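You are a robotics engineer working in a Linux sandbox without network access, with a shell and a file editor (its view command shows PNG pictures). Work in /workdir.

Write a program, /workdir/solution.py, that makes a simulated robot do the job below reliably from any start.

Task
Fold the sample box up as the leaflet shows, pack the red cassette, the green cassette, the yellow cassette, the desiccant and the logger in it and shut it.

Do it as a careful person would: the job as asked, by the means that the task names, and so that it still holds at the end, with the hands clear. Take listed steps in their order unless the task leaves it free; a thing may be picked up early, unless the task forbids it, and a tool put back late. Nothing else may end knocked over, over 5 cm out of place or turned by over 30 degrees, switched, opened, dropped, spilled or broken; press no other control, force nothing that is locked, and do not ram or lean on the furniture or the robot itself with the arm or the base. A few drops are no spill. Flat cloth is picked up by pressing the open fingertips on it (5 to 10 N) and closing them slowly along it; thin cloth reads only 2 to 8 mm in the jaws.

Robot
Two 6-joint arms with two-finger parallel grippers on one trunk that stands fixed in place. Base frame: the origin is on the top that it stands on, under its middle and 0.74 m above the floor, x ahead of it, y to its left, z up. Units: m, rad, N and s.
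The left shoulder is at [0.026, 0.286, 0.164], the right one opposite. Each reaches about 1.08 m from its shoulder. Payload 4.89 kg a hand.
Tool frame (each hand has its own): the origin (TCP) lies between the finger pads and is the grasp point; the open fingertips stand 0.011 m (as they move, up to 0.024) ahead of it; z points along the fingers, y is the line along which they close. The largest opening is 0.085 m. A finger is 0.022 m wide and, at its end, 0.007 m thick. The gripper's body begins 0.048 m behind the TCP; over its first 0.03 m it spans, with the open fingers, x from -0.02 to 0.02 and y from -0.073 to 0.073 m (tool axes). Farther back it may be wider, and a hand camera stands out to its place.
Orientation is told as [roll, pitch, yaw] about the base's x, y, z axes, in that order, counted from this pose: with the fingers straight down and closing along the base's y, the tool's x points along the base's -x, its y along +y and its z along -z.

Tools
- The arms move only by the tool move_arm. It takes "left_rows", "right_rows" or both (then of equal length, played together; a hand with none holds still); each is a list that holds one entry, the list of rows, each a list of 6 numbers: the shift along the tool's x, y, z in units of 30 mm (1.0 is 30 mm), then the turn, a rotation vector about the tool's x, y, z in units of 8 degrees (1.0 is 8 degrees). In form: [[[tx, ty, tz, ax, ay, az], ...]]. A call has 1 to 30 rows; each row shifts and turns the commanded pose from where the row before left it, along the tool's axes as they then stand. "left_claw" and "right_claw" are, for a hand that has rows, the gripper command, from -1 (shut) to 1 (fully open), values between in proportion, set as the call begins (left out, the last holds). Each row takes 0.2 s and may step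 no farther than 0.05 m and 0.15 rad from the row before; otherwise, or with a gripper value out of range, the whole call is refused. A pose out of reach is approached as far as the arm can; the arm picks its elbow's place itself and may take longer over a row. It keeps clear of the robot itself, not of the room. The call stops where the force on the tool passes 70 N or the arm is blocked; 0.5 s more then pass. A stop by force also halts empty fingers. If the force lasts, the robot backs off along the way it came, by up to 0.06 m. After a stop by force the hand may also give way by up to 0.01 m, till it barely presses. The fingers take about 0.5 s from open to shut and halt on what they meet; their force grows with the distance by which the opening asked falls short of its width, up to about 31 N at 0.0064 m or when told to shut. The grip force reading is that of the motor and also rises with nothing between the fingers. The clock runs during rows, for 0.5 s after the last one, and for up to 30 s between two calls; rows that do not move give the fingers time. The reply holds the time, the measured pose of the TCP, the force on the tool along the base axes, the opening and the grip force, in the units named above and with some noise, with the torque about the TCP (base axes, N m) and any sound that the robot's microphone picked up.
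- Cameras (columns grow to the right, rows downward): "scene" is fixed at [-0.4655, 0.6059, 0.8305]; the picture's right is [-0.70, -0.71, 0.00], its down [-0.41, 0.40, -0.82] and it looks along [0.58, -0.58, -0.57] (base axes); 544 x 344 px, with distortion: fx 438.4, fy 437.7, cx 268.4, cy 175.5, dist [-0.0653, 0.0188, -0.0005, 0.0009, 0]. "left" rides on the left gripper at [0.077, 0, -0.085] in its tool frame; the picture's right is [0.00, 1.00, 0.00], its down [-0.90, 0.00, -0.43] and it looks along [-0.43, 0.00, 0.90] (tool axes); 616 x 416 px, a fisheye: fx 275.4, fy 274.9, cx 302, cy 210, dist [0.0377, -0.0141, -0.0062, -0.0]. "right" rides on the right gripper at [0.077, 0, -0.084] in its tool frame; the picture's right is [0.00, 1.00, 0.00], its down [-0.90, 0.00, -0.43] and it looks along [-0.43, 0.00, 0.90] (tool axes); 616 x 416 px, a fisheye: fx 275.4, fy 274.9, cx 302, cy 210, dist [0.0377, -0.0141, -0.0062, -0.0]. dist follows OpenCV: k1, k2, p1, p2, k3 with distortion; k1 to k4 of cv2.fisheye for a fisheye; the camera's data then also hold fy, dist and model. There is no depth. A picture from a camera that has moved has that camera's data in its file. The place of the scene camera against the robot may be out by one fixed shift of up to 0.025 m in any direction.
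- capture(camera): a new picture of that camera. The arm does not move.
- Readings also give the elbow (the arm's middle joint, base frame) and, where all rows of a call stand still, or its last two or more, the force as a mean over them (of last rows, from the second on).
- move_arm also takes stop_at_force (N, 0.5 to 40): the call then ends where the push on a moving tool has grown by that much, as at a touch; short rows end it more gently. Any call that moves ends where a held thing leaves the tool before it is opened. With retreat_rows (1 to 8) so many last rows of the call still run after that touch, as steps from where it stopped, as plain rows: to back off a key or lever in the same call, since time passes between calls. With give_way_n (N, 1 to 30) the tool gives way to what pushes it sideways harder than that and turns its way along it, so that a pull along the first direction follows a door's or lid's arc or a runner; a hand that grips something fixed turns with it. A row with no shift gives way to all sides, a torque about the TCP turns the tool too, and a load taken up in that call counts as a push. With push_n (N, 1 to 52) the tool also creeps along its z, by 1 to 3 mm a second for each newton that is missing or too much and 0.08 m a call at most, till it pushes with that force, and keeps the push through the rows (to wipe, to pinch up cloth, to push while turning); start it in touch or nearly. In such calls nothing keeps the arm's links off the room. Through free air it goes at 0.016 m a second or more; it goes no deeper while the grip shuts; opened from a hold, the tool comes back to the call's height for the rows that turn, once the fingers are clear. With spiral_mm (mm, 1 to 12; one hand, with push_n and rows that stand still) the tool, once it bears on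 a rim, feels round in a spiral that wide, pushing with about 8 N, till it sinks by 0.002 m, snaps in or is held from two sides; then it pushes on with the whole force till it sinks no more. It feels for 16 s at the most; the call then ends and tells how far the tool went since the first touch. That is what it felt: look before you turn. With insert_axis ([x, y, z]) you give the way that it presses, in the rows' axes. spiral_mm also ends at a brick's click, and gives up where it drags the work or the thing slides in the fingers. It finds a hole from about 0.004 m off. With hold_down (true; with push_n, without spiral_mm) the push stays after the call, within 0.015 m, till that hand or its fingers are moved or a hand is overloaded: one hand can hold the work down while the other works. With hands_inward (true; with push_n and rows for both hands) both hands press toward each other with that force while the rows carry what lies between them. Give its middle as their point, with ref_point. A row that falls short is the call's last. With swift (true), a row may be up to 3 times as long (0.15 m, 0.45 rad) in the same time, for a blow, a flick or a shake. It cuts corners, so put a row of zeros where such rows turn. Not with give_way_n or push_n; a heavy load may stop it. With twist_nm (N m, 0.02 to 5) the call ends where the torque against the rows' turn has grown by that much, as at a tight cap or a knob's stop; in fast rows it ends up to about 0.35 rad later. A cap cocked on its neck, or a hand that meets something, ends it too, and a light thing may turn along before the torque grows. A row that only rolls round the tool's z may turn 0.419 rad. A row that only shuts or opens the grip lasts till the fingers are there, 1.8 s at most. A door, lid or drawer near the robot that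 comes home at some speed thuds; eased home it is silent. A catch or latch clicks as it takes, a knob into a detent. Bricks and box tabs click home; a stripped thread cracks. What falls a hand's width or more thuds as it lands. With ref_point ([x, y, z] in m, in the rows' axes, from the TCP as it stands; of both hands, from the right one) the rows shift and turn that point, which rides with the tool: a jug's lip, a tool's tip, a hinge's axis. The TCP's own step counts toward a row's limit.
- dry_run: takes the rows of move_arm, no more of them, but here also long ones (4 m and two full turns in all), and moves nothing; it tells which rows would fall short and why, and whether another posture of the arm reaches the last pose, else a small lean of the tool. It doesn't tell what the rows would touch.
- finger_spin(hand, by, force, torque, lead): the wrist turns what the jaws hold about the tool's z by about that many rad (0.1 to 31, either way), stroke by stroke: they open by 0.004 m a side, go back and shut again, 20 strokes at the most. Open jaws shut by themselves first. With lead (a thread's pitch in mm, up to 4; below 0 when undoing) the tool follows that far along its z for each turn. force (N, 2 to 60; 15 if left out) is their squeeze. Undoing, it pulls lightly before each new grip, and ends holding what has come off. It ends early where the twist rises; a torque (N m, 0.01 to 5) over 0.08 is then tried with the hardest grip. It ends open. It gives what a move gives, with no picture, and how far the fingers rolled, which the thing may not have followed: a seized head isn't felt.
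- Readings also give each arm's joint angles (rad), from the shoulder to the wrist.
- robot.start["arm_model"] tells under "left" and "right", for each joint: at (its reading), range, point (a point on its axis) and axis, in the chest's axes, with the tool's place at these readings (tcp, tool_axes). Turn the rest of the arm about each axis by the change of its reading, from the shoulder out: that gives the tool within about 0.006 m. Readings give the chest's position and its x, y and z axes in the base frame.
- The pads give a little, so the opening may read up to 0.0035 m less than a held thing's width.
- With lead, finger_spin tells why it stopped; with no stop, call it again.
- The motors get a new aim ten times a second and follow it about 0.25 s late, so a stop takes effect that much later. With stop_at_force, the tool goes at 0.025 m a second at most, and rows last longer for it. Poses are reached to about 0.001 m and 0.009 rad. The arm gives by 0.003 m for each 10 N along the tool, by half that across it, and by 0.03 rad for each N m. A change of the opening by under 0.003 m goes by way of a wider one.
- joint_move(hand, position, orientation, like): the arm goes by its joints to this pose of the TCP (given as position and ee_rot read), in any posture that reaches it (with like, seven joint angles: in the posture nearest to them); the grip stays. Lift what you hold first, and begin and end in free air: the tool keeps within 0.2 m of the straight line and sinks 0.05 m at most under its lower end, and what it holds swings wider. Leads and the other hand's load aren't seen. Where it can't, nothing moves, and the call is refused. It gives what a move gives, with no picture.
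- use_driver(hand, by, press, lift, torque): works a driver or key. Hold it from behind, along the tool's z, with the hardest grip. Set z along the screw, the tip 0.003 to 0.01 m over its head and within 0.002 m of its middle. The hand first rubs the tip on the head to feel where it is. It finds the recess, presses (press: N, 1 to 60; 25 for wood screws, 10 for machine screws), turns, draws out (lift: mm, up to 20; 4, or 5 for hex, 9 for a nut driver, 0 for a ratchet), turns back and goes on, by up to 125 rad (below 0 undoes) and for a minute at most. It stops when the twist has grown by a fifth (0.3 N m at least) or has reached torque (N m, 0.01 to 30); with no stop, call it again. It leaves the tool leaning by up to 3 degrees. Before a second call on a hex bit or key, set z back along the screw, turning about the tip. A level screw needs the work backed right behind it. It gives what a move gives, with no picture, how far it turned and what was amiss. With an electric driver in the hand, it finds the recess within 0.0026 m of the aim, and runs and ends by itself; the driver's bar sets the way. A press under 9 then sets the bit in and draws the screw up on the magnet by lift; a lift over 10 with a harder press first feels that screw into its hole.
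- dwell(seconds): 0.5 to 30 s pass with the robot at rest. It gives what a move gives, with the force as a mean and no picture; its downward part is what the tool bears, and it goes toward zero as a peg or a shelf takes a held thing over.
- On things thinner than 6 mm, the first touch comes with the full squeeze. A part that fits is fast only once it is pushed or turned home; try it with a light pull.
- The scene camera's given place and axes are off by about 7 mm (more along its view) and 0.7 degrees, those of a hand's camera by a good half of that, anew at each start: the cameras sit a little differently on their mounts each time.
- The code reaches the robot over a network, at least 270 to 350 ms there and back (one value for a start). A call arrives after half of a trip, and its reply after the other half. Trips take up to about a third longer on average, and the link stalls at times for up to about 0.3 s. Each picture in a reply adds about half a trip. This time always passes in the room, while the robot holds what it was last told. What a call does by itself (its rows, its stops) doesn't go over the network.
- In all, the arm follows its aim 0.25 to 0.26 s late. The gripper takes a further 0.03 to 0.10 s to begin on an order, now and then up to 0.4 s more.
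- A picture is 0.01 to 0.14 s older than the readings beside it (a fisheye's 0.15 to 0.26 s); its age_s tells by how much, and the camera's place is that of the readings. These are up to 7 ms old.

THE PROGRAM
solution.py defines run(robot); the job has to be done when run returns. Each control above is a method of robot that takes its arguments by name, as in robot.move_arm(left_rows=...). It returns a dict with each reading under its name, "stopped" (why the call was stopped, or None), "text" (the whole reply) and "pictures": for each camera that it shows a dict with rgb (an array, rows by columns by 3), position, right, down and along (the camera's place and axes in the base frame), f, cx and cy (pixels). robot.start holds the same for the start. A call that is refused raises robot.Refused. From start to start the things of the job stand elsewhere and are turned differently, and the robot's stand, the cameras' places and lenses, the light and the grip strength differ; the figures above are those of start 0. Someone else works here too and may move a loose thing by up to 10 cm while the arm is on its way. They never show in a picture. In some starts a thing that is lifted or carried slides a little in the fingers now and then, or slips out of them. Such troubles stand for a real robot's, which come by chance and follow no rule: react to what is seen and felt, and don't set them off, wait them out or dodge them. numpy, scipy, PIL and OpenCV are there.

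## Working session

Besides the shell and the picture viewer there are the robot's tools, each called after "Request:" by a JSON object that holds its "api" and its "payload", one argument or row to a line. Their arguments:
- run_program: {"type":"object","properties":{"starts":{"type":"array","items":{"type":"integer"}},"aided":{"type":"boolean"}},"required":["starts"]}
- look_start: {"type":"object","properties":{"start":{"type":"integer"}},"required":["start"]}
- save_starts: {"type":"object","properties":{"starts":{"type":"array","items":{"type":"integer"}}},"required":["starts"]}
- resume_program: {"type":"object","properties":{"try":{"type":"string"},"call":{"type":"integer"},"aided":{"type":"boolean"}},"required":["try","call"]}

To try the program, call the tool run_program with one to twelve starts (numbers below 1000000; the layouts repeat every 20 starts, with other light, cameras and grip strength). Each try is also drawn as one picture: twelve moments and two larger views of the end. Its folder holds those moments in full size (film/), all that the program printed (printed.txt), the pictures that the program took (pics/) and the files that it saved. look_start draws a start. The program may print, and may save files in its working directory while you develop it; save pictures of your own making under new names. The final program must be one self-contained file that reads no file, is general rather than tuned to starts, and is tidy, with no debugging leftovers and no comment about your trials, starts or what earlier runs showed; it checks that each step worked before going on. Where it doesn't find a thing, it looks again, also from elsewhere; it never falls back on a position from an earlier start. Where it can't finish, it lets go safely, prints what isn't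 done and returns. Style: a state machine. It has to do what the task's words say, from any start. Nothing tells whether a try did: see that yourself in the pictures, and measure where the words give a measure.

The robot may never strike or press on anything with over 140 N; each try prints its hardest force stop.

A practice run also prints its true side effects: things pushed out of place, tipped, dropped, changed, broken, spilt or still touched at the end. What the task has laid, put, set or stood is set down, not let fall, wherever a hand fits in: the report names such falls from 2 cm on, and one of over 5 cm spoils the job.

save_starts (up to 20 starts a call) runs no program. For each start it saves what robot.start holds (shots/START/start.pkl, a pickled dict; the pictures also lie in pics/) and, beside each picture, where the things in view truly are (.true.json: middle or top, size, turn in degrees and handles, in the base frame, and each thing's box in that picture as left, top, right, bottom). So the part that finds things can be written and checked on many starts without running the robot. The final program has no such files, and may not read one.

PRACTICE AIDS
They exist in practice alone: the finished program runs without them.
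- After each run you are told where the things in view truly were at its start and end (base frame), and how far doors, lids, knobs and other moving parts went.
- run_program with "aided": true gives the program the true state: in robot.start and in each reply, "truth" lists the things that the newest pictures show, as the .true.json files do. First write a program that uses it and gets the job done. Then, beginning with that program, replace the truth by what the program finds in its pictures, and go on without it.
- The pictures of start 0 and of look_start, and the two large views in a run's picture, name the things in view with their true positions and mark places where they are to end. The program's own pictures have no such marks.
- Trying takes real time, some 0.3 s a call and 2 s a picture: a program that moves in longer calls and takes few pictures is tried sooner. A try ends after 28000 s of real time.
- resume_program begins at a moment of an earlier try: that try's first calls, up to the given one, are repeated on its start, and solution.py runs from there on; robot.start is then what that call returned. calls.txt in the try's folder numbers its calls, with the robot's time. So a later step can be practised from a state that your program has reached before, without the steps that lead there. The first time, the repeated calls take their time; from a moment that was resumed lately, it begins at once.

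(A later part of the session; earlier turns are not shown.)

```bash
cd /workdir; cat src/c_vision.py src/d_items.py
```

```text
# ---------------------------------------------------------------- vision

POSE_SPREADS = {'x': 0.02, 'y': 0.02, 'yaw': 0.2}


class View:
    """A picture of a hand camera, white-balanced on the table, with the camera's pose corrected by its mount."""

    def __init__(self, hand, picture, mount):
        self.hand, self.picture = hand, picture
        self.set_mount(mount)
        rgb = picture['rgb'].astype(np.float32)
        soft = cv2.GaussianBlur(rgb, (0, 0), 0.8) + 4
        red, blue = np.log(soft[..., 0] / soft[..., 1]), np.log(soft[..., 2] / soft[..., 1])
        grey = soft[..., 1] > 0.4 * np.percentile(soft[..., 1], 90)
        cast = np.zeros(2)
        for width in (0.2, 0.12, 0.06):
            near = grey & (np.hypot(red - cast[0], blue - cast[1]) < width)
            if near.sum() > 100:
                cast = np.array([np.median(red[near]), np.median(blue[near])])
        gain = np.exp([-cast[0], 0, -cast[1]]).astype(np.float32)
        self.rgb = rgb * gain
        self.red, self.blue = red - cast[0], blue - cast[1]
        self.light = soft[..., 1] / np.median(soft[..., 1][near if near.any() else grey])
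        self.warmth = self.rgb[..., 0] - self.rgb[..., 2]
        warm = self.red - self.blue
        self.card = (warm > 0.27) & (warm < 1.25) & (self.red > 0.05) & (self.red < 0.55) & (self.blue < -0.1) & (self.light > 0.1)
        self.table = (np.abs(warm) < 0.2) & (np.abs(self.red) < 0.15) & (self.light > 0.33)

    def set_mount(self, mount):
        """mount: shift (m) and turn (rad) of the camera, in its own axes."""
        axes = np.column_stack([self.picture[k] for k in ('right', 'down', 'along')])
        self.position = np.asarray(self.picture['position']) + axes @ mount[:3]
        self.axes = axes @ turn(mount[3:])

    def bend(self, angle):
        k, a2 = self.picture['dist'], angle * angle
        return angle * (1 + a2 * (k[0] + a2 * (k[1] + a2 * (k[2] + a2 * k[3]))))

    def project(self, points):
        p = self.picture
        q = (np.asarray(points) - self.position) @ self.axes
        r = np.hypot(q[..., 0], q[..., 1]) + 1e-12
        angle = np.arctan2(r, q[..., 2])
        scale = (self.bend(np.minimum(angle, 1.3)) + np.maximum(angle - 1.3, 0)) / r
        return np.stack([q[..., 0] * scale * p['f'] + p['cx'], q[..., 1] * scale * p['fy'] + p['cy']], -1)

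    def on_level(self, pixel, height):
        """The point at this height that a pixel shows."""
        p = self.picture
        u = np.array([(pixel[0] - p['cx']) / p['f'], (pixel[1] - p['cy']) / p['fy']])
        bent = angle = np.linalg.norm(u) + 1e-9
        for _ in range(5):
            angle += bent - self.bend(angle)
        ray = self.axes @ np.r_[u / bent * np.sin(angle), np.cos(angle)]
        return self.position + ray * (self.position[2] - height) / max(-ray[2], 0.05)

    @staticmethod
    def sample(image, pixels, smooth=False):
        maps = np.asarray(pixels, np.float32)
        return cv2.remap(np.asarray(image, np.float32), maps[..., 0], maps[..., 1], cv2.INTER_LINEAR if smooth else cv2.INTER_NEAREST)

    def silhouette(self, pixels):
        """The mask that the projected rim points cover."""
        mask = np.zeros(self.card.shape, np.uint8)
        fixed = np.round(pixels * 16).astype(np.int32)
        first = 0
        for points, _ in RIMS.values():
            under, upper = fixed[:, first:first + len(points)]
            first += len(points)
            for face in (under, upper, (under + upper) // 2):
                cv2.fillPoly(mask, [face], 1, shift=4)
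        return mask

    def mismatch(self, box):
        """How many pixels contradict the box: table where it would be, card where it would not."""
        mask = self.silhouette(self.project(rim_points(box)[0])) > 0
        return np.count_nonzero(mask & self.table) + np.count_nonzero(~mask & self.card)

    def edges(self, box, reach):
        """Match the box's silhouette with card-to-table edges within reach (px) along its normals.

        Returns the faces and indices of the matched rim points, their normals, the edges' places along
        those normals, and how many silhouette points were neither hidden nor out of the picture.
        """
        points, along = rim_points(box)
        pixels = self.project(points)
        mask = self.silhouette(pixels)
        tangent = self.project(points[0] + 0.001 * along) - pixels[0]
        length = np.linalg.norm(tangent, axis=1)
        normal = tangent[:, ::-1] * [1, -1] / (length[:, None] + 1e-9)
        found = []
        for n in (normal, -normal):
            face = np.argmax((pixels * n).sum(-1), axis=0)
            start = pixels[face, np.arange(len(n))]
            cover = self.sample(mask, start[:, None] + n[:, None] * np.array([-3, -1.5, 2, 3.5, 5])[:, None])
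            index = np.flatnonzero((cover[:, :2].min(1) > 0) & (cover[:, 2:].max(1) == 0) & (length > 0.1))
            found.append((face[index], index, n[index], start[index]))
        face, index, normal, start = (np.concatenate(part) for part in zip(*found))
        if len(index) == 0:
            return face, index, normal, np.zeros(0), 0
        steps = np.arange(-reach - 3, reach + 3.1, 0.5)
        line = start[:, None] + normal[:, None] * steps[:, None]
        card, table = self.sample(self.card, line) > 0, self.sample(self.table, line) > 0
        warmth = self.sample(self.warmth, line, smooth=True)
        inner, outer = warmth[:, 1:-11], warmth[:, 11:-1]
        drop = np.where(card[:, 1:-11] & table[:, 11:-1] & table[:, 12:], warmth[:, 4:-8] - warmth[:, 8:-4], 0)
        peak = (drop > 6) & (drop >= ndimage.maximum_filter1d(drop, 9, axis=1))
        at = np.argmin(np.where(peak, np.abs(steps[6:-6]), 1e9), axis=1)
        row = np.arange(len(at))
        high, low = inner[row, at], outer[row, at]
        share = (warmth[row[:, None], at[:, None] + np.arange(2, 11)] - low[:, None]) / np.maximum(high - low, 1)[:, None]
        offset = steps[at + 2] - 0.25 + 0.5 * np.clip(share, 0, 1).sum(1)
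        ok = peak[row, at]
        middle = len(steps) // 2
        plain = (card | table)[:, [middle - 6, middle + 6]].all(1)
        place = (start * normal).sum(1) + offset
        return face[ok], index[ok], normal[ok], place[ok], np.count_nonzero(plain | ok)


def fit_box(views, box, spreads, mounts=None, reaches=(14, 9, 6, 4, 3)):
    """Fit the entries of box that spreads names, each held to its first value by its spread.

    With mounts (a dict by hand) the cameras' mounts are fitted too, in place.
    Returns the box, the share of its visible silhouette that was matched and the entries' standard errors.
    """
    names = list(spreads)
    hands = sorted({view.hand for view in views}) if mounts else []
    scale = np.array([spreads[name] for name in names] + ([0.004] * 3 + [0.007] * 3) * len(hands))
    first = np.array([box[name] for name in names] + [0.] * 6 * len(hands))
    x = (np.concatenate([first[:len(names)]] + [mounts[hand] for hand in hands]) - first) / scale

    def unpack(x):
        values = first + x * scale
        for k, hand in enumerate(hands):
            mounts[hand] = values[len(names) + 6 * k:][:6]
        for view in views if hands else []:
            view.set_mount(mounts[view.hand])
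        return {**box, **dict(zip(names, values))}

    def misses(x):
        points = rim_points(unpack(x))[0]
        return np.concatenate([(view.project(points[face, index]) * normal).sum(1) - place
                               for view, (face, index, normal, place, _) in zip(views, matches)])

    for reach in reaches:
        current = unpack(x)
        matches = [view.edges(current, reach) for view in views]
        miss = misses(x)
        slope = np.column_stack([(misses(x + 1e-3 * e) - miss) / 1e-3 for e in np.eye(len(x))])
        step = np.zeros(len(x))
        for width in np.array([1, 0.5, 0.25, 0.25, 0.25]) * reach:
            weight = 0.5 / (1 + ((miss + slope @ step) / width) ** 2) ** 2
            normal_matrix = slope.T @ (weight[:, None] * slope) + np.eye(len(x))
            step = -np.linalg.solve(normal_matrix, slope.T @ (weight * miss) + x)
        x = x + step
    matched = np.count_nonzero(np.abs(misses(x)) < 1.5)
    errors = dict(zip(names, np.sqrt(np.diag(np.linalg.inv(normal_matrix))) * scale))
    return unpack(x), matched / max(sum(match[4] for match in matches), 30), errors


def search_box(views, box, shift, swing, step=0.02):
    """The pose within shift (m) and swing (rad) of box at which its panels and surroundings best match."""
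    inside = []
    for name, (R, t) in place_panels({**box, 'x': 0., 'y': 0., 'yaw': 0.}).items():
        points = RIMS[name][0][1::6]
        middle = RIMS[name][0].mean(0)
        inside.append((middle + (points - middle) * 0.75) @ R.T + t)
    inside = np.vstack(inside)
    ground = np.mgrid[-0.2:0.21:0.025, -0.4:0.27:0.025, 0:1:2].reshape(3, -1).T
    gap = np.min(np.linalg.norm(ground[:, None, :2] - inside[:, :2], axis=2) - 0.7 * inside[:, 2], axis=1)
    around = ground[(gap > 0.028) & (gap < 0.06) & ((np.abs(ground[:, 0]) > SIDE_X) | (np.abs(ground[:, 1] + 0.1) > 0.2))]
    points = np.vstack([inside, around]).astype(np.float32)
    sign = np.r_[np.full(len(inside), 1 / len(inside)), np.full(len(around), -1 / len(around))]
    offsets = np.mgrid[-shift:shift + 1e-6:step, -shift:shift + 1e-6:step, 0:1:2].reshape(3, -1).T + [box['x'], box['y'], 0]
    evidence = [view.card.astype(np.float32) - view.table for view in views]
    tried = []
    for yaw in box['yaw'] + np.arange(-swing, swing + 1e-6, step * 8):
        placed = offsets[:, None] + points @ yawed(yaw).T
        score = sum(view.sample(shown, view.project(placed)) for view, shown in zip(views, evidence)) @ sign
        k = np.argmax(score)
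        tried.append((score[k], {**box, 'x': offsets[k, 0], 'y': offsets[k, 1], 'yaw': wrap(yaw)}))
    tried.sort(key=lambda entry: -entry[0])
    fitted = [fit_box(views, guess, POSE_SPREADS, reaches=(20, 20, 14, 9, 6))[0] for _, guess in tried[:4]]
    return min(fitted, key=lambda guess: sum(view.mismatch(guess) for view in views))


# ---------------------------------------------------------------- the things on the table

def disc(radius, height):
    return np.array([[*polar(radius, angle), height] for angle in range(0, 360, 15)])


def block(length, width, height):
    return np.array([[x * length / 2, y * width / 2, z] for x in (-1, 1) for y in (-1, 1) for z in (0, height)])


class Item:
    """A thing to pack: the hue and shape of its coloured part, its size, and its place in the box."""

    def __init__(self, name, hue, shape, width, height, slot, oblong=False):
        self.name, self.hue, self.shape, self.width, self.height = name, hue, shape, width, height
        self.slot, self.oblong = slot, oblong
        self.place, self.yaw = None, 0.

    def patches(self, view):
        """The pixels of each patch of this thing's colour, with its holes filled."""
        hue, saturation, _ = cv2.split(cv2.cvtColor(cv2.GaussianBlur(view.rgb, (0, 0), 0.6), cv2.COLOR_RGB2HSV))
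        middle, spread, vivid = self.hue
        mask = (np.abs((hue - middle + 180) % 360 - 180) < spread) & (saturation > vivid) & (view.light > 0.13)
        outlines, nesting = cv2.findContours(mask.astype(np.uint8), cv2.RETR_CCOMP, cv2.CHAIN_APPROX_SIMPLE)
        for k, outline in enumerate(outlines):
            if nesting[0, k, 3] < 0 and 50 < cv2.contourArea(cv2.convexHull(outline)) < 30000:
                yield np.argwhere(cv2.fillConvexPoly(np.zeros(mask.shape, np.uint8), cv2.convexHull(outline), 1))[:, ::-1]

    def overlap(self, view, blob, place, yaw, level):
        """Shift the shape till its picture is centred on the blob; returns how well they cover each other, and where."""
        middle = level + self.shape[:, 2].mean()
        target = view.on_level(blob.mean(0), middle)
        corner = blob.min(0) - 20
        seen = np.zeros(np.ptp(blob, axis=0)[::-1] + 41, bool)
        seen[tuple((blob - corner).T[::-1])] = True
        for _ in range(2):
            hull = cv2.convexHull(view.project(self.shape @ yawed(yaw).T + [*place, level]).astype(np.float32))[:, 0]
            moments = cv2.moments(hull)
            centre = np.array([moments['m10'], moments['m01']]) / max(moments['m00'], 1e-6)
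            place = place + (target - view.on_level(centre, middle))[:2]
        drawn = cv2.fillConvexPoly(np.zeros(seen.shape, np.uint8), np.round((hull - corner) * 16).astype(np.int32), 1, shift=4) > 0
        common = np.count_nonzero(drawn & seen)
        return common / (len(blob) + max(moments['m00'], common) - common), place, yaw

    def sightings(self, view, level=0.):
        """(fit, place, yaw) for each patch of the picture that looks like this thing."""
        found = []
        for blob in self.patches(view):
            place = view.on_level(blob.mean(0), level + self.shape[:, 2].mean())[:2]
            if not (0 < place[0] < 0.8 and -0.45 < place[1] < 0.5):
                continue
            fit = self.overlap(view, blob, place, 0., level)
            if self.oblong and fit[0] > 0.3:
                for steps in (np.arange(0, 180, 10), np.arange(-6, 7, 1.5)):
                    fit = max((self.overlap(view, blob, fit[1], fit[2] + np.radians(s), level) for s in steps), key=lambda f: f[0])
            if fit[0] > 0.7:
                found.append(fit)
        return found

    def find(self, views, level=0., near=None, agreeing=1):
        """Set place and yaw to what the views agree on; tells whether the thing was seen."""
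        found = [fit for view in views for fit in self.sightings(view, level)
                 if near is None or np.linalg.norm(fit[1] - near) < 0.03]
        if not found:
            return False
        weights, places = np.array([fit[0] for fit in found]) ** 6, np.array([fit[1] for fit in found])
        together = np.linalg.norm(places[:, None] - places, axis=2) < 0.012
        weights = weights * together[np.argmax(together @ weights)]
        if np.count_nonzero(weights) < agreeing:
            return False
        self.place, self.yaw = weights @ places / weights.sum(), found[np.argmax(weights)][2]
        return True


def packing_list():
    cassette = disc(0.0175, 0.027)
    return [
        Item('red cassette', (358, 16, 0.25), cassette, 0.041, 0.032, (-0.045, -0.033)),
        Item('green cassette', (140, 30, 0.2), cassette, 0.041, 0.032, (0., -0.052)),
        Item('yellow cassette', (53, 10, 0.25), cassette, 0.041, 0.032, (0.045, -0.033)),
        Item('desiccant', (26, 13, 0.3), disc(0.012, 0.03), 0.03, 0.03, (-0.04, 0.03)),
        Item('logger', (220, 14, 0.3), block(0.056, 0.034, 0.02), 0.034, 0.02, (0.025, 0.027), oblong=True),
    ]


def contrast(view):
    """How sharply each pixel stands out from its neighbours."""
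    shade = np.log(cv2.GaussianBlur(view.rgb, (0, 0), 0.7) + 10)
    return np.abs(shade - cv2.GaussianBlur(shade, (0, 0), 2.5)).max(-1)


def unhidden(views):
    """The pixels that the hand's own dark fingers cover in none of these views."""
    own = np.max([view.light for view in views], axis=0) < 0.35
    return cv2.dilate(own.astype(np.uint8), np.ones((25, 25), np.uint8)) == 0


def find_wall(views):
    """x of the table's far edge, which is the longest line across it."""
    grid = np.moveaxis(np.mgrid[0.45:0.9:0.002, -0.1:0.45:0.005, 0:1:2][..., 0], 0, -1)
    clear = unhidden(views)
    total, count = 0, 0
    for view in views:
        pixels = view.project(grid)
        seen = view.sample(clear, pixels)
        total, count = total + seen * np.minimum(view.sample(contrast(view), pixels, True), 0.1), count + seen
    line = np.median(total / np.maximum(count, 1), axis=1)
    return grid[np.argmax(ndimage.uniform_filter1d(line, 5)), 0, 0]


class Clutter:
    """The heights of what stands on the table: where in space all views agree on an edge."""

    CELL, CORNER = 0.005, np.array([0.2, -0.35])

    def __init__(self, views, wall, items):
        self.wall = wall
        grid = np.moveaxis(np.mgrid[self.CORNER[0]:wall:self.CELL, self.CORNER[1]:0.55:self.CELL, 0:0.28:self.CELL], 0, -1)
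        points = grid.reshape(-1, *grid.shape[2:]).astype(np.float32)
        clear = unhidden(views)
        seen, agreed = np.zeros((2, *points.shape[:2]), int)
        for view in views:
            pixels = view.project(points)
            away = cv2.distanceTransform((contrast(view) < 0.045).astype(np.uint8), cv2.DIST_L2, 3)
            visible = view.sample(clear, pixels) > 0
            seen += visible
            agreed += visible & (view.sample(away, pixels) <= 0.002 * view.picture['f'] / np.linalg.norm(points - view.position, axis=-1))
        solid = ((seen >= 3) & (agreed >= seen - seen // 7)).reshape(grid.shape[:3])
        groups = ndimage.label(ndimage.binary_dilation(solid))[0]
        solid &= np.isin(groups, groups[..., :20][solid[..., :20]])
        self.places = grid[:, :, 0, :2]
        self.heights = (solid * (grid[..., 2] + self.CELL)).max(-1)
        self.known = seen[:, 4].reshape(self.heights.shape) >= 3
        for item in items:
            own = np.linalg.norm(self.places - item.place, axis=-1) < item.width / 2 + (0.025 if item.oblong else 0.012)
            self.heights[own & (self.heights < 0.07)] = 0

    def obstacles(self, others, lowest=0.02):
        """Upright posts as rows of x, y, radius, height: the clutter's cells and the other items."""
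        standing = self.heights > lowest
        cells = np.column_stack([self.places[standing], np.zeros(standing.sum()), self.heights[standing]])
        things = [[*item.place, 0.033 if item.oblong else item.width / 2, item.height] for item in others]
        return np.vstack([cells, np.reshape(things, (-1, 4))])

    def crowding(self, points, others):
        """How badly these points of the hand intrude on the wall and on what stands around."""
        posts = self.obstacles(others)
        posts = posts[np.linalg.norm(posts[:, :2] - points[:, :2].mean(0), axis=1) < 0.16]
        across = np.linalg.norm(points[:, None, :2] - posts[:, :2], axis=2) - posts[:, 2]
        gap = np.maximum(across, points[:, None, 2] - posts[:, 3]).min(axis=1, initial=1.)
        return np.mean(np.maximum(0.015 - gap, 0) ** 2) + 30 * np.mean(np.maximum(points[:, 0] - self.wall + 0.008, 0) ** 2)


def hand_outline(opening):
    """Points on the outside of the hand, in the tool's axes from the TCP."""
    half, knuckle = opening / 2, 0.051 + 0.26 * opening
    sections = [(tip_ahead(opening), 0.011, half + 0.007), (0., 0.011, half + 0.008), (-0.018, 0.014, half + 0.018),
                (-0.028, 0.018, half + 0.029), (-0.05, 0.018, knuckle), (-0.075, 0.02, knuckle)]
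    points = [[i * x, j * y, z] for z, x, y in sections for i in (-1, 0, 1) for j in (-1, -0.6, 0.6, 1)]
    points += [[*polar(0.048, angle), z] for angle in range(0, 360, 30) for z in (-0.085, -0.14)]
    return np.array(points + [[x, y, -0.08] for x in (0.06, 0.08, 0.1) for y in (-0.02, 0, 0.02)])
```

```bash
cd /workdir; cat dev/harness.py l.sh solution.py; ls runs | tail -5; ls runs/065*; awk '{print}' runs/065*/moves.txt | sed -n '/#160/,/#205/p' | cut -c1-230
```

```text
"""dev wrapper: logs estimates against truth, saves views"""
import glob,pickle,sys,time,traceback,os
src=''.join(open(f).read() for f in sorted(glob.glob('/workdir/src/*.py')))
open('whole.py','w').write(src)
exec(compile(src,os.path.abspath('whole.py'),'exec'))
TN={'left lid wing':'left wing','right lid wing':'right wing','lid flap':'flap'}
SH={'left side':'LS','right side':'RS','left front ear':'LFE','right front ear':'RFE','left back ear':'LBE','right back ear':'RBE','front wall':'FW','wall top':'WT','inner wall':'IW','back wall':'BW','lid':'LID','flap':'FL','left wing':'LW','right wing':'RW'}
class Spy:
    def __init__(s,r):
        s.r=r; s.start=r.start; s.Refused=r.Refused; s.n=0; s.T={}; s.fresh={}; s.note(r.start); s.caps=[]; s.job=None; s.state=''
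    def note(s,r):
        s.fresh={TN.get(n:=t['name'].replace('sample box ',''),n):t for t in r.get('truth') or []} or s.fresh; s.T.update(s.fresh)
    def ang(s): return ' '.join(f"{SH[n]}={t['now']:.0f}" for n,t in sorted(s.fresh.items()) if 'now' in t and abs(t['now'])>=.8)
    def __getattr__(s,name):
        def f(**k):
            r=getattr(s.r,name)(**k); s.n+=1; s.note(r)
            if name=='capture':
                p={a:b for a,b in r['pictures'][k['camera']].items()}
                s.caps.append(dict(n=s.n,state=s.state,hand=k['camera'],pic=p,truth=r.get('truth'),T=dict(s.T),box=dict(s.job.box) if s.job.box else None,locked=s.job.locked))
            elif name=='dry_run':
                if 'short' in r['text']: log(f'  #{s.n} dry',r['text'][:160].replace('\n',' '),f='moves.txt')
            else:
                ex=' '.join(l for l in r['text'].split('\n') if not l.startswith(('t:','left_','right_','chest','left joints allow','right joints allow','head pan','stops so far')))
                ex=ex.replace('the force on the tool changed by as much as was asked','TOUCH').split('; the commanded')[0]
                st=[x.name for x in traceback.extract_stack() if x.filename.endswith('whole.py')]
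                st=[x for x in st if x not in('run','move','go','travel','shift','step_by','grip')]
                for h in HANDS:
                    if h+'_rows' in k or (name=='dwell' and h=='left'):
                        R=tool_axes(r[h+'_ee_rot']); p=np.array(r[h+'_position'])+R[:,2]*tip_ahead(r[h+'_opening']); F=np.array(r[h+'_force'])
                        b=s.T.get('sample box'); bs=''
                        if b: Q=yawed(-np.radians(b['yaw']+180)); p=Q@(p-[*b['centre'][:2],0]); F=Q@F; bs=f"B({b['centre'][0]*1000:.0f},{b['centre'][1]*1000:.0f},{b['yaw']%360-180:.0f}{',t%d'%b['tilt'] if b['tilt'] else ''})"
                        log(f'#{s.n}','.'.join(st[-2:]),h[0],*(f'{v*1000:.1f}' for v in p),'F',*F.round(0).astype(int),f"o{r[h+'_opening']*1000:.1f}",ex[:170],'|',bs,s.ang(),f='moves.txt')
                if ex and 'TOUCH' not in ex: log(f'  #{s.n}','.'.join(st[-2:]),ex[:200])
            return r
        return f
def log(*a,f='log.txt'):
    with open(f,'a') as o: print(*a,file=o)
def compare(spy,job,tag):
    b=job.box; t=spy.T.get('sample box')
    if not t: log(f'  #{spy.n}',tag,f"est({b['x']*1000:.0f},{b['y']*1000:.0f},{np.degrees(b['yaw']):.0f})",*[f'{SH[n]}={b[n]:.0f}' for n in HINGES if abs(b[n])>1 and not(job.locked and b[n]==90)]); return
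    e=[(b['x']-t['centre'][0])*1000,(b['y']-t['centre'][1])*1000,np.degrees(wrap(b['yaw']-np.radians(t['yaw']+180)))]
    off=[f"{SH[n]}={b[n]:.0f}/{spy.fresh[n]['now']:.0f}" for n in HINGES if n in spy.fresh and abs(b[n]-spy.fresh[n]['now'])>6]
    log(f'  #{spy.n}',tag,f"({t['centre'][0]*1000:.0f},{t['centre'][1]*1000:.0f},{t['yaw']%360-180:.0f}) err",*(f'{v:.1f}' for v in e),'BIG' if max(abs(e[0]),abs(e[1]))>2 or abs(e[2])>1.3 else '',*off)
STATES=[n for n,f in vars(Job).items() if callable(f) and f.__code__.co_argcount==1 and n not in('run','let_go','rest_right','pinch_front','start_lid','raise_lid','tuck_flap')]
class Halt(BaseException): pass
def dev(robot,resume=None,stop=None):
    spy=Spy(robot); job=spy.job=Job(spy)
    def wrapf(n,before=None,after=None):
        f=getattr(job,n)
        def g(*a,**k):
            if before: before(n,a)
            try: r=f(*a,**k)
            except Trouble as t:
                if n in STATES: log('!! TROUBLE',n,f'#{spy.n}',t)
                raise
            if after: after(n,a,r)
            return r
        setattr(job,n,g)
    def enter(n,a):
        if n==stop: raise Halt
        spy.state=n; log(f'== {n} #{spy.n} t={job.arms.reply["t"]:.0f}',spy.ang()); log('==',n,f='moves.txt')
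        d={k:v for k,v in vars(job).items() if k!='arms' and not callable(v)}
        d=dict(d,items=[vars(i) for i in job.items],clutter=job.clutter and vars(job.clutter))
        pickle.dump((n,spy.n,d,{k:v for k,v in vars(job.arms).items() if k not in('robot','reply')}),open(f'st_{spy.n}.pkl','wb'))
    for n in STATES: wrapf(n,enter)
    for n in ('read_box','glance','raise_lid'): wrapf(n,None,lambda n,a,r:compare(spy,job,n+(' FAIL' if r is False else '')))
    def ilog(n,a,r):
        it=a[0]; t=spy.T.get(it.name)
        log(f'  #{spy.n}',n,it.name,it.place.round(3),r or '',('err',((it.place-t['centre'][:2])*1000).round(1).tolist(),'z',t['centre'][2],'tilt',t['tilt']) if t else '')
    for n in ('pick','set_down','seek'): wrapf(n,None,ilog)
    if resume:
        n,k,d,ar=pickle.load(open(resume,'rb')); spy.n=k
        for i,v in zip(job.items,d.pop('items')): vars(i).update(v)
        c=d.pop('clutter'); job.clutter=Clutter.__new__(Clutter); vars(job.clutter).update(c); vars(job).update(d); vars(job.arms).update(ar)
        job.survey=lambda:n
    try: job.run()
    except Halt: pass
    except Exception: log(traceback.format_exc()[-900:]); raise
    finally:
        pickle.dump((spy.caps,job.arms.mounts),open('caps.pkl','wb')); log('END',f'#{spy.n}',spy.ang(),'cpu',round(time.process_time()))
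#!/bin/bash
# l.sh [pattern of run dirs] : show logs of the newest run
n=$(ls -d /workdir/runs/*/ | sort -V | tail -1 | xargs basename | cut -d_ -f1)
for d in /workdir/runs/${n}_start${1:-*}/; do echo "#### $(basename $d)"; grep -v "${2:-XXXX}" $d/log.txt | cut -c1-${3:-200}; done
import sys; sys.path.insert(0,'/workdir/dev')
def run(robot):
    import harness
    harness.dev(robot)
062_start32
062_start33
063_start24
064_start24
065_start31
calls.txt
caps.pkl
film
film.png
log.txt
moves.txt
pics
printed.txt
solution.py
st_0.pkl
st_114.pkl
st_142.pkl
st_160.pkl
st_179.pkl
st_200.pkl
st_209.pkl
st_221.pkl
st_246.pkl
st_30.pkl
st_32.pkl
st_63.pkl
st_83.pkl
whole.py
```

```bash
cd /workdir; grep -E '^#(16[0-9]|17[0-9]|18[0-9]|19[0-9]|20[0-2]) ' runs/065*/moves.txt | cut -c1-250; ls -la --time-style=full-iso runs/065*/st_* runs/065*/whole.py runs/065*/film.png| awk '{print $7,$9}'
```

```text
#161 hold.come_down r -1.0 -44.4 72.5 F 1 -1 -1 o0.1  | B(171,-18,0) LBE=88 LFE=88 LS=68 RBE=89 RFE=89 RS=66
#162 hold.come_down r -1.3 -45.5 10.9 F 1 0 0 o0.1  | B(171,-18,0) LBE=88 LFE=88 LS=68 RBE=89 RFE=89 RS=66
#163 raise_front_wall.hold r -0.9 -46.0 4.4 F -6 -5 40 o0.1  | B(171,-17,0) LBE=88 LFE=88 LS=68 RBE=89 RFE=89 RS=66
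#165 lift_edge.come_down l -9.1 207.5 75.4 F 0 0 0 o0.0  | B(171,-17,0) LBE=88 LS=68 RBE=89 RFE=89 RS=66
#166 lift_edge.come_down l -9.7 207.2 7.7 F 0 0 0 o0.0  | B(172,-17,0) LBE=88 LS=68 RBE=89 RFE=89 RS=66
#167 raise_front_wall.lift_edge l -9.2 207.2 -0.1 F -2 0 8 o0.0  | B(172,-17,0) LBE=88 LS=68 RBE=89 RFE=89 RS=66
#168 raise_front_wall.lift_edge l -8.8 202.3 -0.1 F 1 16 10 o0.0  | B(172,-17,0) LBE=88 LS=68 RBE=89 RFE=89 RS=66
#169 raise_front_wall.lift_edge l -9.5 185.4 51.0 F 0 7 2 o0.0  | B(172,-17,0) FW=14 IW=14 LBE=88 LS=68 RBE=89 RFE=89 RS=66 WT=18
#170 raise_front_wall l -9.5 165.5 55.5 F -1 3 3 o0.0  | B(172,-17,0) FW=3 IW=14 LBE=88 LS=68 RBE=89 RFE=89 RS=66 WT=56
#171 raise_front_wall l -14.5 207.5 6.1 F 0 0 0 o0.0  | B(172,-17,0) LBE=88 LS=68 RBE=89 RFE=89 RS=66 WT=26
#172 raise_front_wall l -10.8 60.6 82.4 F -1 0 2 o0.0  | B(172,-17,0) FW=78 IW=10 LBE=88 LFE=95 RBE=89 RFE=96 RS=67 WT=57
#173 raise_front_wall l -10.3 192.4 70.8 F -1 0 0 o0.0  | B(172,-17,1) FW=38 IW=1 LBE=88 LS=68 RBE=89 RFE=89 RS=67 WT=30
#174 raise_front_wall.lift_off r -1.6 -45.6 11.9 F 0 0 0 o0.1  | B(171,-17,1) FW=37 IW=1 LBE=88 LS=68 RBE=89 RFE=89 RS=67 WT=30
#175 look.stand_back l 96.3 94.5 167.2 F -1 1 0 o0.0  | B(171,-17,1) FW=37 IW=1 LBE=88 LFE=88 LS=68 RBE=89 RFE=89 RS=67
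#176 look.stand_back r 91.0 -200.9 175.5 F 1 0 0 o0.1  | B(171,-17,1) FW=37 IW=1 LBE=88 LFE=88 LS=68 RFE=89 WT=30
#177 look.stand_back l 99.4 96.0 180.0 F 0 0 0 o85.2  | B(171,-17,1) FW=37 IW=1 LBE=88 LFE=88 LS=68 RFE=89 WT=30
#177 look.stand_back r 93.3 -202.0 188.4 F 0 0 -1 o85.1  | B(171,-17,1) FW=37 IW=1 LBE=88 LFE=88 LS=68 RFE=89 WT=30
#180 roll_front_wall.come_down r -0.3 -83.0 74.1 F 0 0 -1 o85.1  | B(171,-17,1) IW=1 LBE=88 LFE=88 LS=68 RBE=89 RFE=89 RS=67
#181 roll_front_wall.come_down r 0.1 -82.8 61.1 F 0 1 0 o85.1  | B(171,-17,1) IW=1 LBE=88 LFE=88 LS=68 RBE=89 RFE=89 RS=67
#182 roll_front_wall r 1.2 -82.7 44.6 F 0 0 4 o87.1  | B(171,-17,0) IW=1 LBE=87 LFE=88 LS=82 RBE=89 RS=81
#184 roll_front_wall.come_down l -3.7 243.3 74.8 F 0 0 -1 o50.4  | B(171,-17,0) FW=37 IW=1 LBE=87 LS=83 RBE=89 RS=81 WT=30
#185 roll_front_wall.come_down l -3.4 243.2 58.9 F 1 0 1 o50.4  | B(171,-17,0) FW=37 IW=1 LBE=87 LS=83 RBE=89 RS=81 WT=30
#186 roll_front_wall l 1.0 78.4 61.1 F 0 0 6 o50.8  | B(171,-19,1) FW=91 IW=19 LBE=89 LFE=99 LS=83 RBE=91 RFE=99 WT=58
#187 roll_front_wall l 1.2 69.1 49.1 F 0 -2 5 o52.2  | B(171,-19,1) FW=90 IW=39 LBE=89 LFE=96 LS=84 RBE=91 RFE=97 WT=55
#188 roll_front_wall l 1.2 70.2 40.0 F 2 -1 5 o47.1  | B(171,-19,1) FW=87 IW=61 LBE=88 LFE=90 LS=84 RBE=91 RFE=90 WT=54
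#189 roll_front_wall l 0.9 71.9 31.9 F -1 -2 4 o42.2  | B(171,-18,1) FW=87 IW=79 LBE=87 LFE=89 LS=86 RBE=89 RFE=89 WT=56
#190 roll_front_wall l 0.1 74.3 24.7 F 1 -2 1 o32.1 stopped in row 4 (left hand): the held thing left the tool | B(171,-18,1) FW=88 IW=87 LBE=87 LFE=89 LS=86 RBE=89 RFE=89 WT=57
#191 roll_front_wall l 0.3 75.6 23.9 F -1 -2 2 o32.1  | B(171,-18,1) FW=88 IW=89 LBE=87 LFE=89 LS=86 RBE=89 RFE=89 WT=57
#192 roll_front_wall l 0.8 75.9 20.7 F -1 1 -1 o25.0 stopped in row 4 (left hand): the held thing left the tool | B(171,-15,1) FW=89 IW=99 LBE=84 LFE=90 LS=87 RBE=86 RFE=90 WT=56
#193 roll_front_wall l 0.9 75.8 20.8 F 0 1 0 o25.0  | B(171,-15,1) FW=89 IW=99 LBE=84 LFE=90 LS=87 RBE=86 RFE=90 WT=55
#194 roll_front_wall l 0.5 80.5 19.6 F 0 0 2 o16.4  | B(171,-18,1) FW=89 IW=111 LBE=86 LFE=90 LS=87 RBE=87 RFE=90 WT=57
#195 roll_front_wall l 1.2 72.4 20.3 F -1 1 0 o32.3  | B(170,-19,1) FW=89 IW=97 LBE=87 LFE=90 LS=87 RBE=88 RFE=90 WT=48
#196 roll_front_wall l 2.0 72.5 8.3 F 1 0 1 o32.3  | B(170,-19,1) FW=89 IW=101 LBE=87 LFE=90 LS=87 RBE=88 RFE=90 WT=49
#197 roll_front_wall l 1.5 83.9 6.1 F 0 -2 0 o9.0  | B(171,-24,1) FW=90 IW=121 LBE=91 LFE=90 LS=88 RBE=92 RFE=90 WT=58
#198 roll_front_wall l 1.5 83.8 5.8 F 1 0 -1 o9.0  | B(170,-19,1) FW=90 IW=120 LBE=84 LFE=90 LS=88 RBE=86 RFE=90 WT=59
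#199 roll_front_wall l 1.6 82.6 9.0 F 0 -1 0 o40.4  | B(170,-18,1) FW=89 IW=109 LBE=83 LFE=90 LS=88 RBE=85 RFE=90 WT=49
#200 roll_front_wall l 1.3 57.8 89.5 F 0 2 -1 o41.1  | B(171,9,1,t19) BW=10 FW=82 IW=96 LBE=63 LFE=89 LS=87 RBE=63 RFE=89 WT=30
#201 press_tabs.come_down l 1.2 76.0 75.1 F 1 1 0 o8.9  | B(171,-14,2,t8) BW=6 FW=90 IW=136 LBE=69 LFE=90 RBE=70 RFE=90 RS=87 WT=1
#202 press_tabs.come_down l 1.7 80.0 61.7 F 0 1 0 o9.1  | B(172,-18,2,t4) BW=4 FW=90 IW=136 LBE=69 LFE=90 RBE=70 RFE=90 RS=87 WT=6
00:00:00.000000000 runs/065_start31/film.png
18:31:11.777017246 runs/065_start31/st_0.pkl
18:41:04.925051862 runs/065_start31/st_114.pkl
18:44:06.444747312 runs/065_start31/st_142.pkl
18:46:15.082392605 runs/065_start31/st_160.pkl
18:48:35.519150844 runs/065_start31/st_179.pkl
18:50:31.152616692 runs/065_start31/st_200.pkl
18:51:19.740005376 runs/065_start31/st_209.pkl
18:52:13.400798958 runs/065_start31/st_221.pkl
18:53:49.920637735 runs/065_start31/st_246.pkl
18:33:19.174660623 runs/065_start31/st_30.pkl
18:33:28.300522699 runs/065_start31/st_32.pkl
18:35:31.660799156 runs/065_start31/st_63.pkl
18:37:51.635255733 runs/065_start31/st_83.pkl
18:31:11.459536055 runs/065_start31/whole.py
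```

```bash
cd /workdir; cat runs/034*/solution.py; cat runs/034*/log.txt | cut -c1-220 | tail -30; grep -n "def front\|def raise\|def edge" -A22 dev/steps.py | head -90
```

```text
import sys; sys.path.insert(0,'/workdir/dev')
from steps import *
def run(robot):
    b=Bot(robot); b.op={'left':0,'right':0}; b.cap('left'); b.locate()
    front(b); unhold(b,'right'); b.locate(); earhold(b); b.cap('left'); roll(b); b.cap('scene'); b.cap('left')
#5 edge l 2.1 191.4 -0.8 F 1.1 18.7 10.1 op0.1  | B(167,-18,0) LBE=88 LS=66 RBE=88 RFE=88 RS=67
#6 arc l 1.6 174.0 49.5 F 1.6 5.6 1.1 op0.1  | B(167,-18,1) FW=14 IW=14 LBE=88 LS=66 RBE=88 RFE=88 RS=67 WT=19
#7 up l 1.8 153.8 53.8 F -0.6 2.6 1.3 op0.1  | B(167,-18,1) FW=6 IW=13 LBE=88 LS=66 RBE=88 RFE=88 RS=67 WT=55
#8 rel l 2.1 199.0 6.0 F 0.1 -0.2 -0.6 op0.1  | B(167,-18,1) LBE=88 LS=66 RBE=88 RFE=88 RS=67 WT=25
#9 up l 1.2 53.6 79.9 F -1.0 0.1 2.2 op0.1  | B(167,-18,1) FW=88 IW=8 LBE=88 LFE=103 RBE=88 RFE=103 RS=68 WT=45
#10 back l 1.5 164.8 69.6 F 0.5 -0.0 0.2 op0.1  | B(167,-18,1) FW=43 IW=1 LBE=88 LS=67 RBE=88 RFE=88 RS=68 WT=27
#13 above r -0.5 -83.3 77.1 F 0.2 0.3 -0.1 op85.4  | B(167,-18,1) FW=43 IW=1 LBE=88 LFE=89 RBE=88 RFE=88 RS=68 WT=27
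#14 ears r -0.9 -84.5 45.0 F -0.8 -0.2 3.2 op87.4  | B(167,-18,1) FW=43 IW=1 LBE=87 LS=82 RBE=88 RFE=88 RS=81 WT=27
#15 ears r 0.1 -83.2 34.2 F 0.1 -0.8 6.4 op88.0  | B(167,-18,1) FW=43 IW=1 LBE=89 LS=91 RBE=89 RFE=88 RS=91 WT=27
#17 open l 1.3 154.6 59.7 F 0.4 0.8 0.0 op50.4  | B(167,-18,1) FW=43 IW=2 LBE=89 LFE=89 LS=91 RBE=89 RFE=88 RS=91
#18 F60 l 0.8 127.6 74.7 F 0.1 0.4 -0.6 op50.4  | B(167,-18,1) FW=56 IW=2 LBE=89 LFE=89 LS=91 RBE=89 RFE=88 RS=91
#19 F75 l 1.7 107.5 82.2 F -0.5 0.0 -0.2 op50.4  | B(167,-18,1) FW=67 IW=2 LBE=89 LFE=89 LS=91 RBE=89 RFE=89 RS=91
#20 F90 l 0.8 85.1 85.8 F -0.2 0.6 0.7 op50.4  | B(167,-18,1) FW=78 IW=3 LBE=89 LFE=89 LS=91 RBE=89 RFE=89 RS=91
#21 A110 l 1.8 68.3 88.1 F -0.4 1.1 0.5 op50.4  | B(167,-18,1) FW=86 IW=3 LBE=89 LFE=89 LS=91 RBE=90 RFE=90 RS=91
#22 A130 l 1.8 56.1 81.8 F -0.1 0.5 1.9 op50.4  | B(167,-18,1) FW=90 IW=5 LBE=89 LFE=90 LS=91 RBE=89 RFE=90 RS=91
#23 A150 l 1.4 46.9 71.0 F 0.9 1.2 1.9 op50.4  | B(167,-18,1) FW=90 IW=9 LBE=89 LFE=90 LS=91 RBE=89 RFE=90 RS=91
#24 A170 l 1.6 42.6 59.1 F 0.3 1.5 2.2 op50.8  | B(167,-18,1) FW=90 IW=10 LBE=89 LFE=90 LS=91 RBE=89 RFE=90 RS=91
#25 A180 l 1.6 42.3 52.1 F 0.6 1.4 2.4 op50.8  | B(167,-18,1) FW=90 IW=10 LBE=89 LFE=90 LS=91 RBE=89 RFE=90 RS=91
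#26 down l 2.4 62.9 39.9 F -0.9 0.9 1.7 op50.3  | B(167,-18,1) FW=90 IW=8 LBE=89 LFE=90 LS=91 RBE=89 RFE=90 RS=91
#27 down l 2.1 63.1 30.6 F -0.0 -0.4 4.6 op50.8  | B(167,-18,1) FW=90 IW=17 LBE=89 LFE=90 LS=91 RBE=89 RFE=90 RS=91
#28 down l 1.2 62.7 24.3 F -0.1 1.9 0.4 op64.3  | B(167,-18,1,tilt1) FW=81 IW=6 LBE=89 LFE=89 LS=91 RBE=90 RFE=89 RS=91
#29 close l 1.2 68.7 23.0 F -1.7 7.4 14.9 op51.0  | B(167,-19,1) FW=90 IW=9 LBE=89 LFE=90 LS=91 RBE=90 RFE=90 RS=92
#30 close l 1.3 71.3 23.2 F -4.6 2.4 10.3 op50.6  | B(167,-19,1) FW=87 IW=9 LBE=89 LFE=90 LS=91 RBE=90 RFE=90 RS=92
#31 close l 1.4 76.6 22.7 F -2.3 2.0 7.1 op50.6  | B(167,-19,1) FW=81 IW=10 LBE=89 LFE=89 LS=91 RBE=90 RFE=89 RS=92
#32 close l 1.6 80.8 22.0 F -1.5 2.2 5.7 op50.6  | B(167,-19,1) FW=76 IW=11 LBE=89 LFE=89 LS=91 RBE=90 RFE=89 RS=92
#33 close l 1.4 82.0 21.9 F -1.0 1.7 4.1 op50.6  | B(167,-19,1) FW=75 IW=12 LBE=89 LFE=89 LS=91 RBE=90 RFE=89 RS=92
#34 opened l 1.7 82.3 23.4 F -0.5 2.2 6.4 op49.7  | B(167,-19,1) FW=75 IW=12 LBE=89 LFE=89 LS=91 RBE=90 RFE=89 RS=92
#36 up l -0.5 84.8 99.5 F -0.5 0.6 0.0 op39.3  | B(168,-19,1) FW=49 IW=8 LBE=90 LFE=89 LS=89 RBE=90 RFE=88 RS=90
35:def edge(b,h,H,d,L,R,N,top=35,land=0.007):
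36-    H=np.array([*H,0.]); d=np.array([*d,0.])
37-    at=lambda u,Z,R=R:b.at(h,H+d*u+[0,0,Z],R,corner(R,d))
38-    rep=lambda t:b.rep(h,t,corner(Rz(-b.a)@b.cmd[h][1],d))
39-    b.go(h,at(L+land,0.09),op=0); b.go(h,at(L+land,0.006))
40-    if land>0.008: b.go(h,at(L+land,0.002),at(L+0.007,0.002),step=0.008)
41-    b.go(h,at(L+0.007,-0.002),step=0.002,still=1)
42-    q=L-N/3500
43-    for i in range(4):
44-        b.go(h,at(q,-0.002),step=0.003,still=2); rep('edge'); F=b.force(h)@d
45-        if F>N-2: break
46-        q-=(N-F)/3500
47-    b.go(h,*[at(q*np.cos(rad(t)),q*np.sin(rad(t))) for t in range(0,top+1,5)],step=0.01,still=0); rep('arc')
48-    return at,rep
49-def panel(b,h,H,d,L,over,az,lx=0,ly=0,az2=None,N=15,wait=0,r=None):
50-    """H hinge point (X,Y), d outward direction"""
51-    at,rep=edge(b,h,H,d,L,att(az,lx,ly),N,top=40)
52-    R=att(az if az2 is None else az2,lx,ly)
53-    r=r or L-0.011
54-    b.go(h,at(L+0.008,0.028),at(L+0.008,0.015,R),at(L+0.008,0.0025,R),step=0.015,still=1); rep('rel')
55-    arc=lambda t:at(r*np.cos(rad(t))+0.0015*np.sin(rad(t)),0.0015+r*np.sin(rad(t))-0.0015*np.cos(rad(t)),R)
56-    b.go(h,at(L-0.003,0.0025,R),*[arc(t) for t in np.linspace(25,over,int((over-25)/10)+2)],step=0.01,still=2); rep('over')
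57-    if wait: b.dwell(wait)
--
68:def front(b,h='left'):
69-    Y0=0.0865; L=0.1045; R=att(90,5)
70-    at,rep=edge(b,h,(0,Y0),(0,1),L,R,9,top=30)
71-    b.go(h,at(0.078,0.055),at(0.069,0.055),step=0.008,still=2); rep('up')
72-    R=att(0,5)
73-    b.go(h,at(0.1,0.045),at(0.115,0.035),at(0.115,0.02,R),at(0.115,0.006,R),step=0.015); rep('rel')
74-    b.go(h,at(0.105,0.006,R),*[at(*pol(r,t),R) for r,t in ((0.095,15),(0.089,30),(0.086,45),(0.085,60),(0.085,75),(0.085,90),(0.085,105),(0.085,112))],step=0.01,still=2); rep('up')
75-    b.go(h,at(0,0.09,R),at(0.05,0.085,R),at(0.08,0.07,R),step=0.02); rep('back')
76-def earhold(b,h='right',depth=0.006):
77-    R=att(-90)
78-    b.go(h,b.at(h,[0,-0.0835,0.09],R,op=0.085),op=0.085); b.rep(h,'above')
79-    b.go(h,b.at(h,[0,-0.0835,0.056],R),step=0.008,still=1); b.rep(h,'ears')
80-    b.go(h,b.at(h,[0,-0.0835,0.05-depth],R),step=0.004,still=2); b.rep(h,'ears')
81-def roll(b,h='left',op=0.05):
82-    Y0=0.0865; R=att(0)
83-    offA=lambda op,e=0.007:R.T@[0,-(op/2+e),0]
84-    A=lambda u,z,op,e=0.007:b.at(h,[0,Y0+u,z],R,offA(op,e),op)
85-    b.go(h,A(0.07,0.06,op),op=op,still=3); b.rep(h,'open',offA(op))
86-    b.go(h,*[A(*pol(0.085,t),op) for t in (60,75,90)],*[A(*pol(0.037,t,-0.003,0.052),op) for t in (110,130,150,170)],step=0.01); b.rep(h,'over',offA(op))
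87-    for t,o in ((190,0.05),(205,0.045),(220,0.04),(235,0.032),(250,0.024),(260,0.016),(270,0.008),(270,0)):
88-        u,z=pol(0.034,t,-0.0075,0.052)
89-        b.go(h,A(u,z,max(o,0.008),0),op=o,step=0.005,still=2); b.rep(h,f'A{t}',offA(o,0))
90-    b.go(h,b.cmd[h],op=0.04,still=2); b.rep(h,'opened'); b.by(h,[0,0,0.08]); b.rep(h,'up')
91:def raise2(b,h='right',drop=0.022,t0=11):
92-    R=att(-90,5); d=np.array([0,-1.,0])
93-    at=lambda u,Z,R=R:b.at(h,np.array([0,-0.0865-u,Z]),R,corner(R,d))
94-    rep=lambda t:b.rep(h,t,corner(R,d))
95-    u,z=pol(0.2135,t0)
96-    b.go(h,at(u+0.012,0.2),at(u+0.012,z-drop),op=0); rep('low')
97-    b.go(h,at(u,z-drop),step=0.005)
98-    for t in (20,30,40,50,60,70,80,90,100):
99-        u,z=pol(0.2135,t); b.go(h,at(u,z-drop),step=0.012); rep(f'up{t}')
100-    return at,rep
101-def hold2(b,h,X,Y,R,depth=0.012,z0=0.09):
102-    b.go(h,b.at(h,[X,Y,z0],R,op=0),op=0)
103-    b.go(h,b.at(h,[X,Y,0.012],R))
104-    b.go(h,b.at(h,[X,Y,0.005-depth],R),step=0.004,still=2); b.rep(h,'hold')
105-def lift1(b,h,H,d,L,R,N,angles=((55,0.002),(62,0.008),(70,0.018),(80,0.025),(90,0.025),(94,0.025)),land=0.007):
106-    at,rep=edge(b,h,H,d,L,R,N,top=40,land=land)
107-    L=L-N/3500
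108-    for t,dr in angles:
109-        b.go(h,at(*pol(L-dr,t,0,0)),step=0.012); rep(f'up{t}')
110-    return at,rep
111-def swing(b,h='left',X=0.03,lx=12):
112-    R=att(90,lx); L=0.1745
113-    at,rep=lift1(b,h,(X,-0.0865),(0,1),L,R,10,((48,0.001),(55,0.003),(62,0.008),(70,0.016),(80,0.02),(91,0.02)))
```

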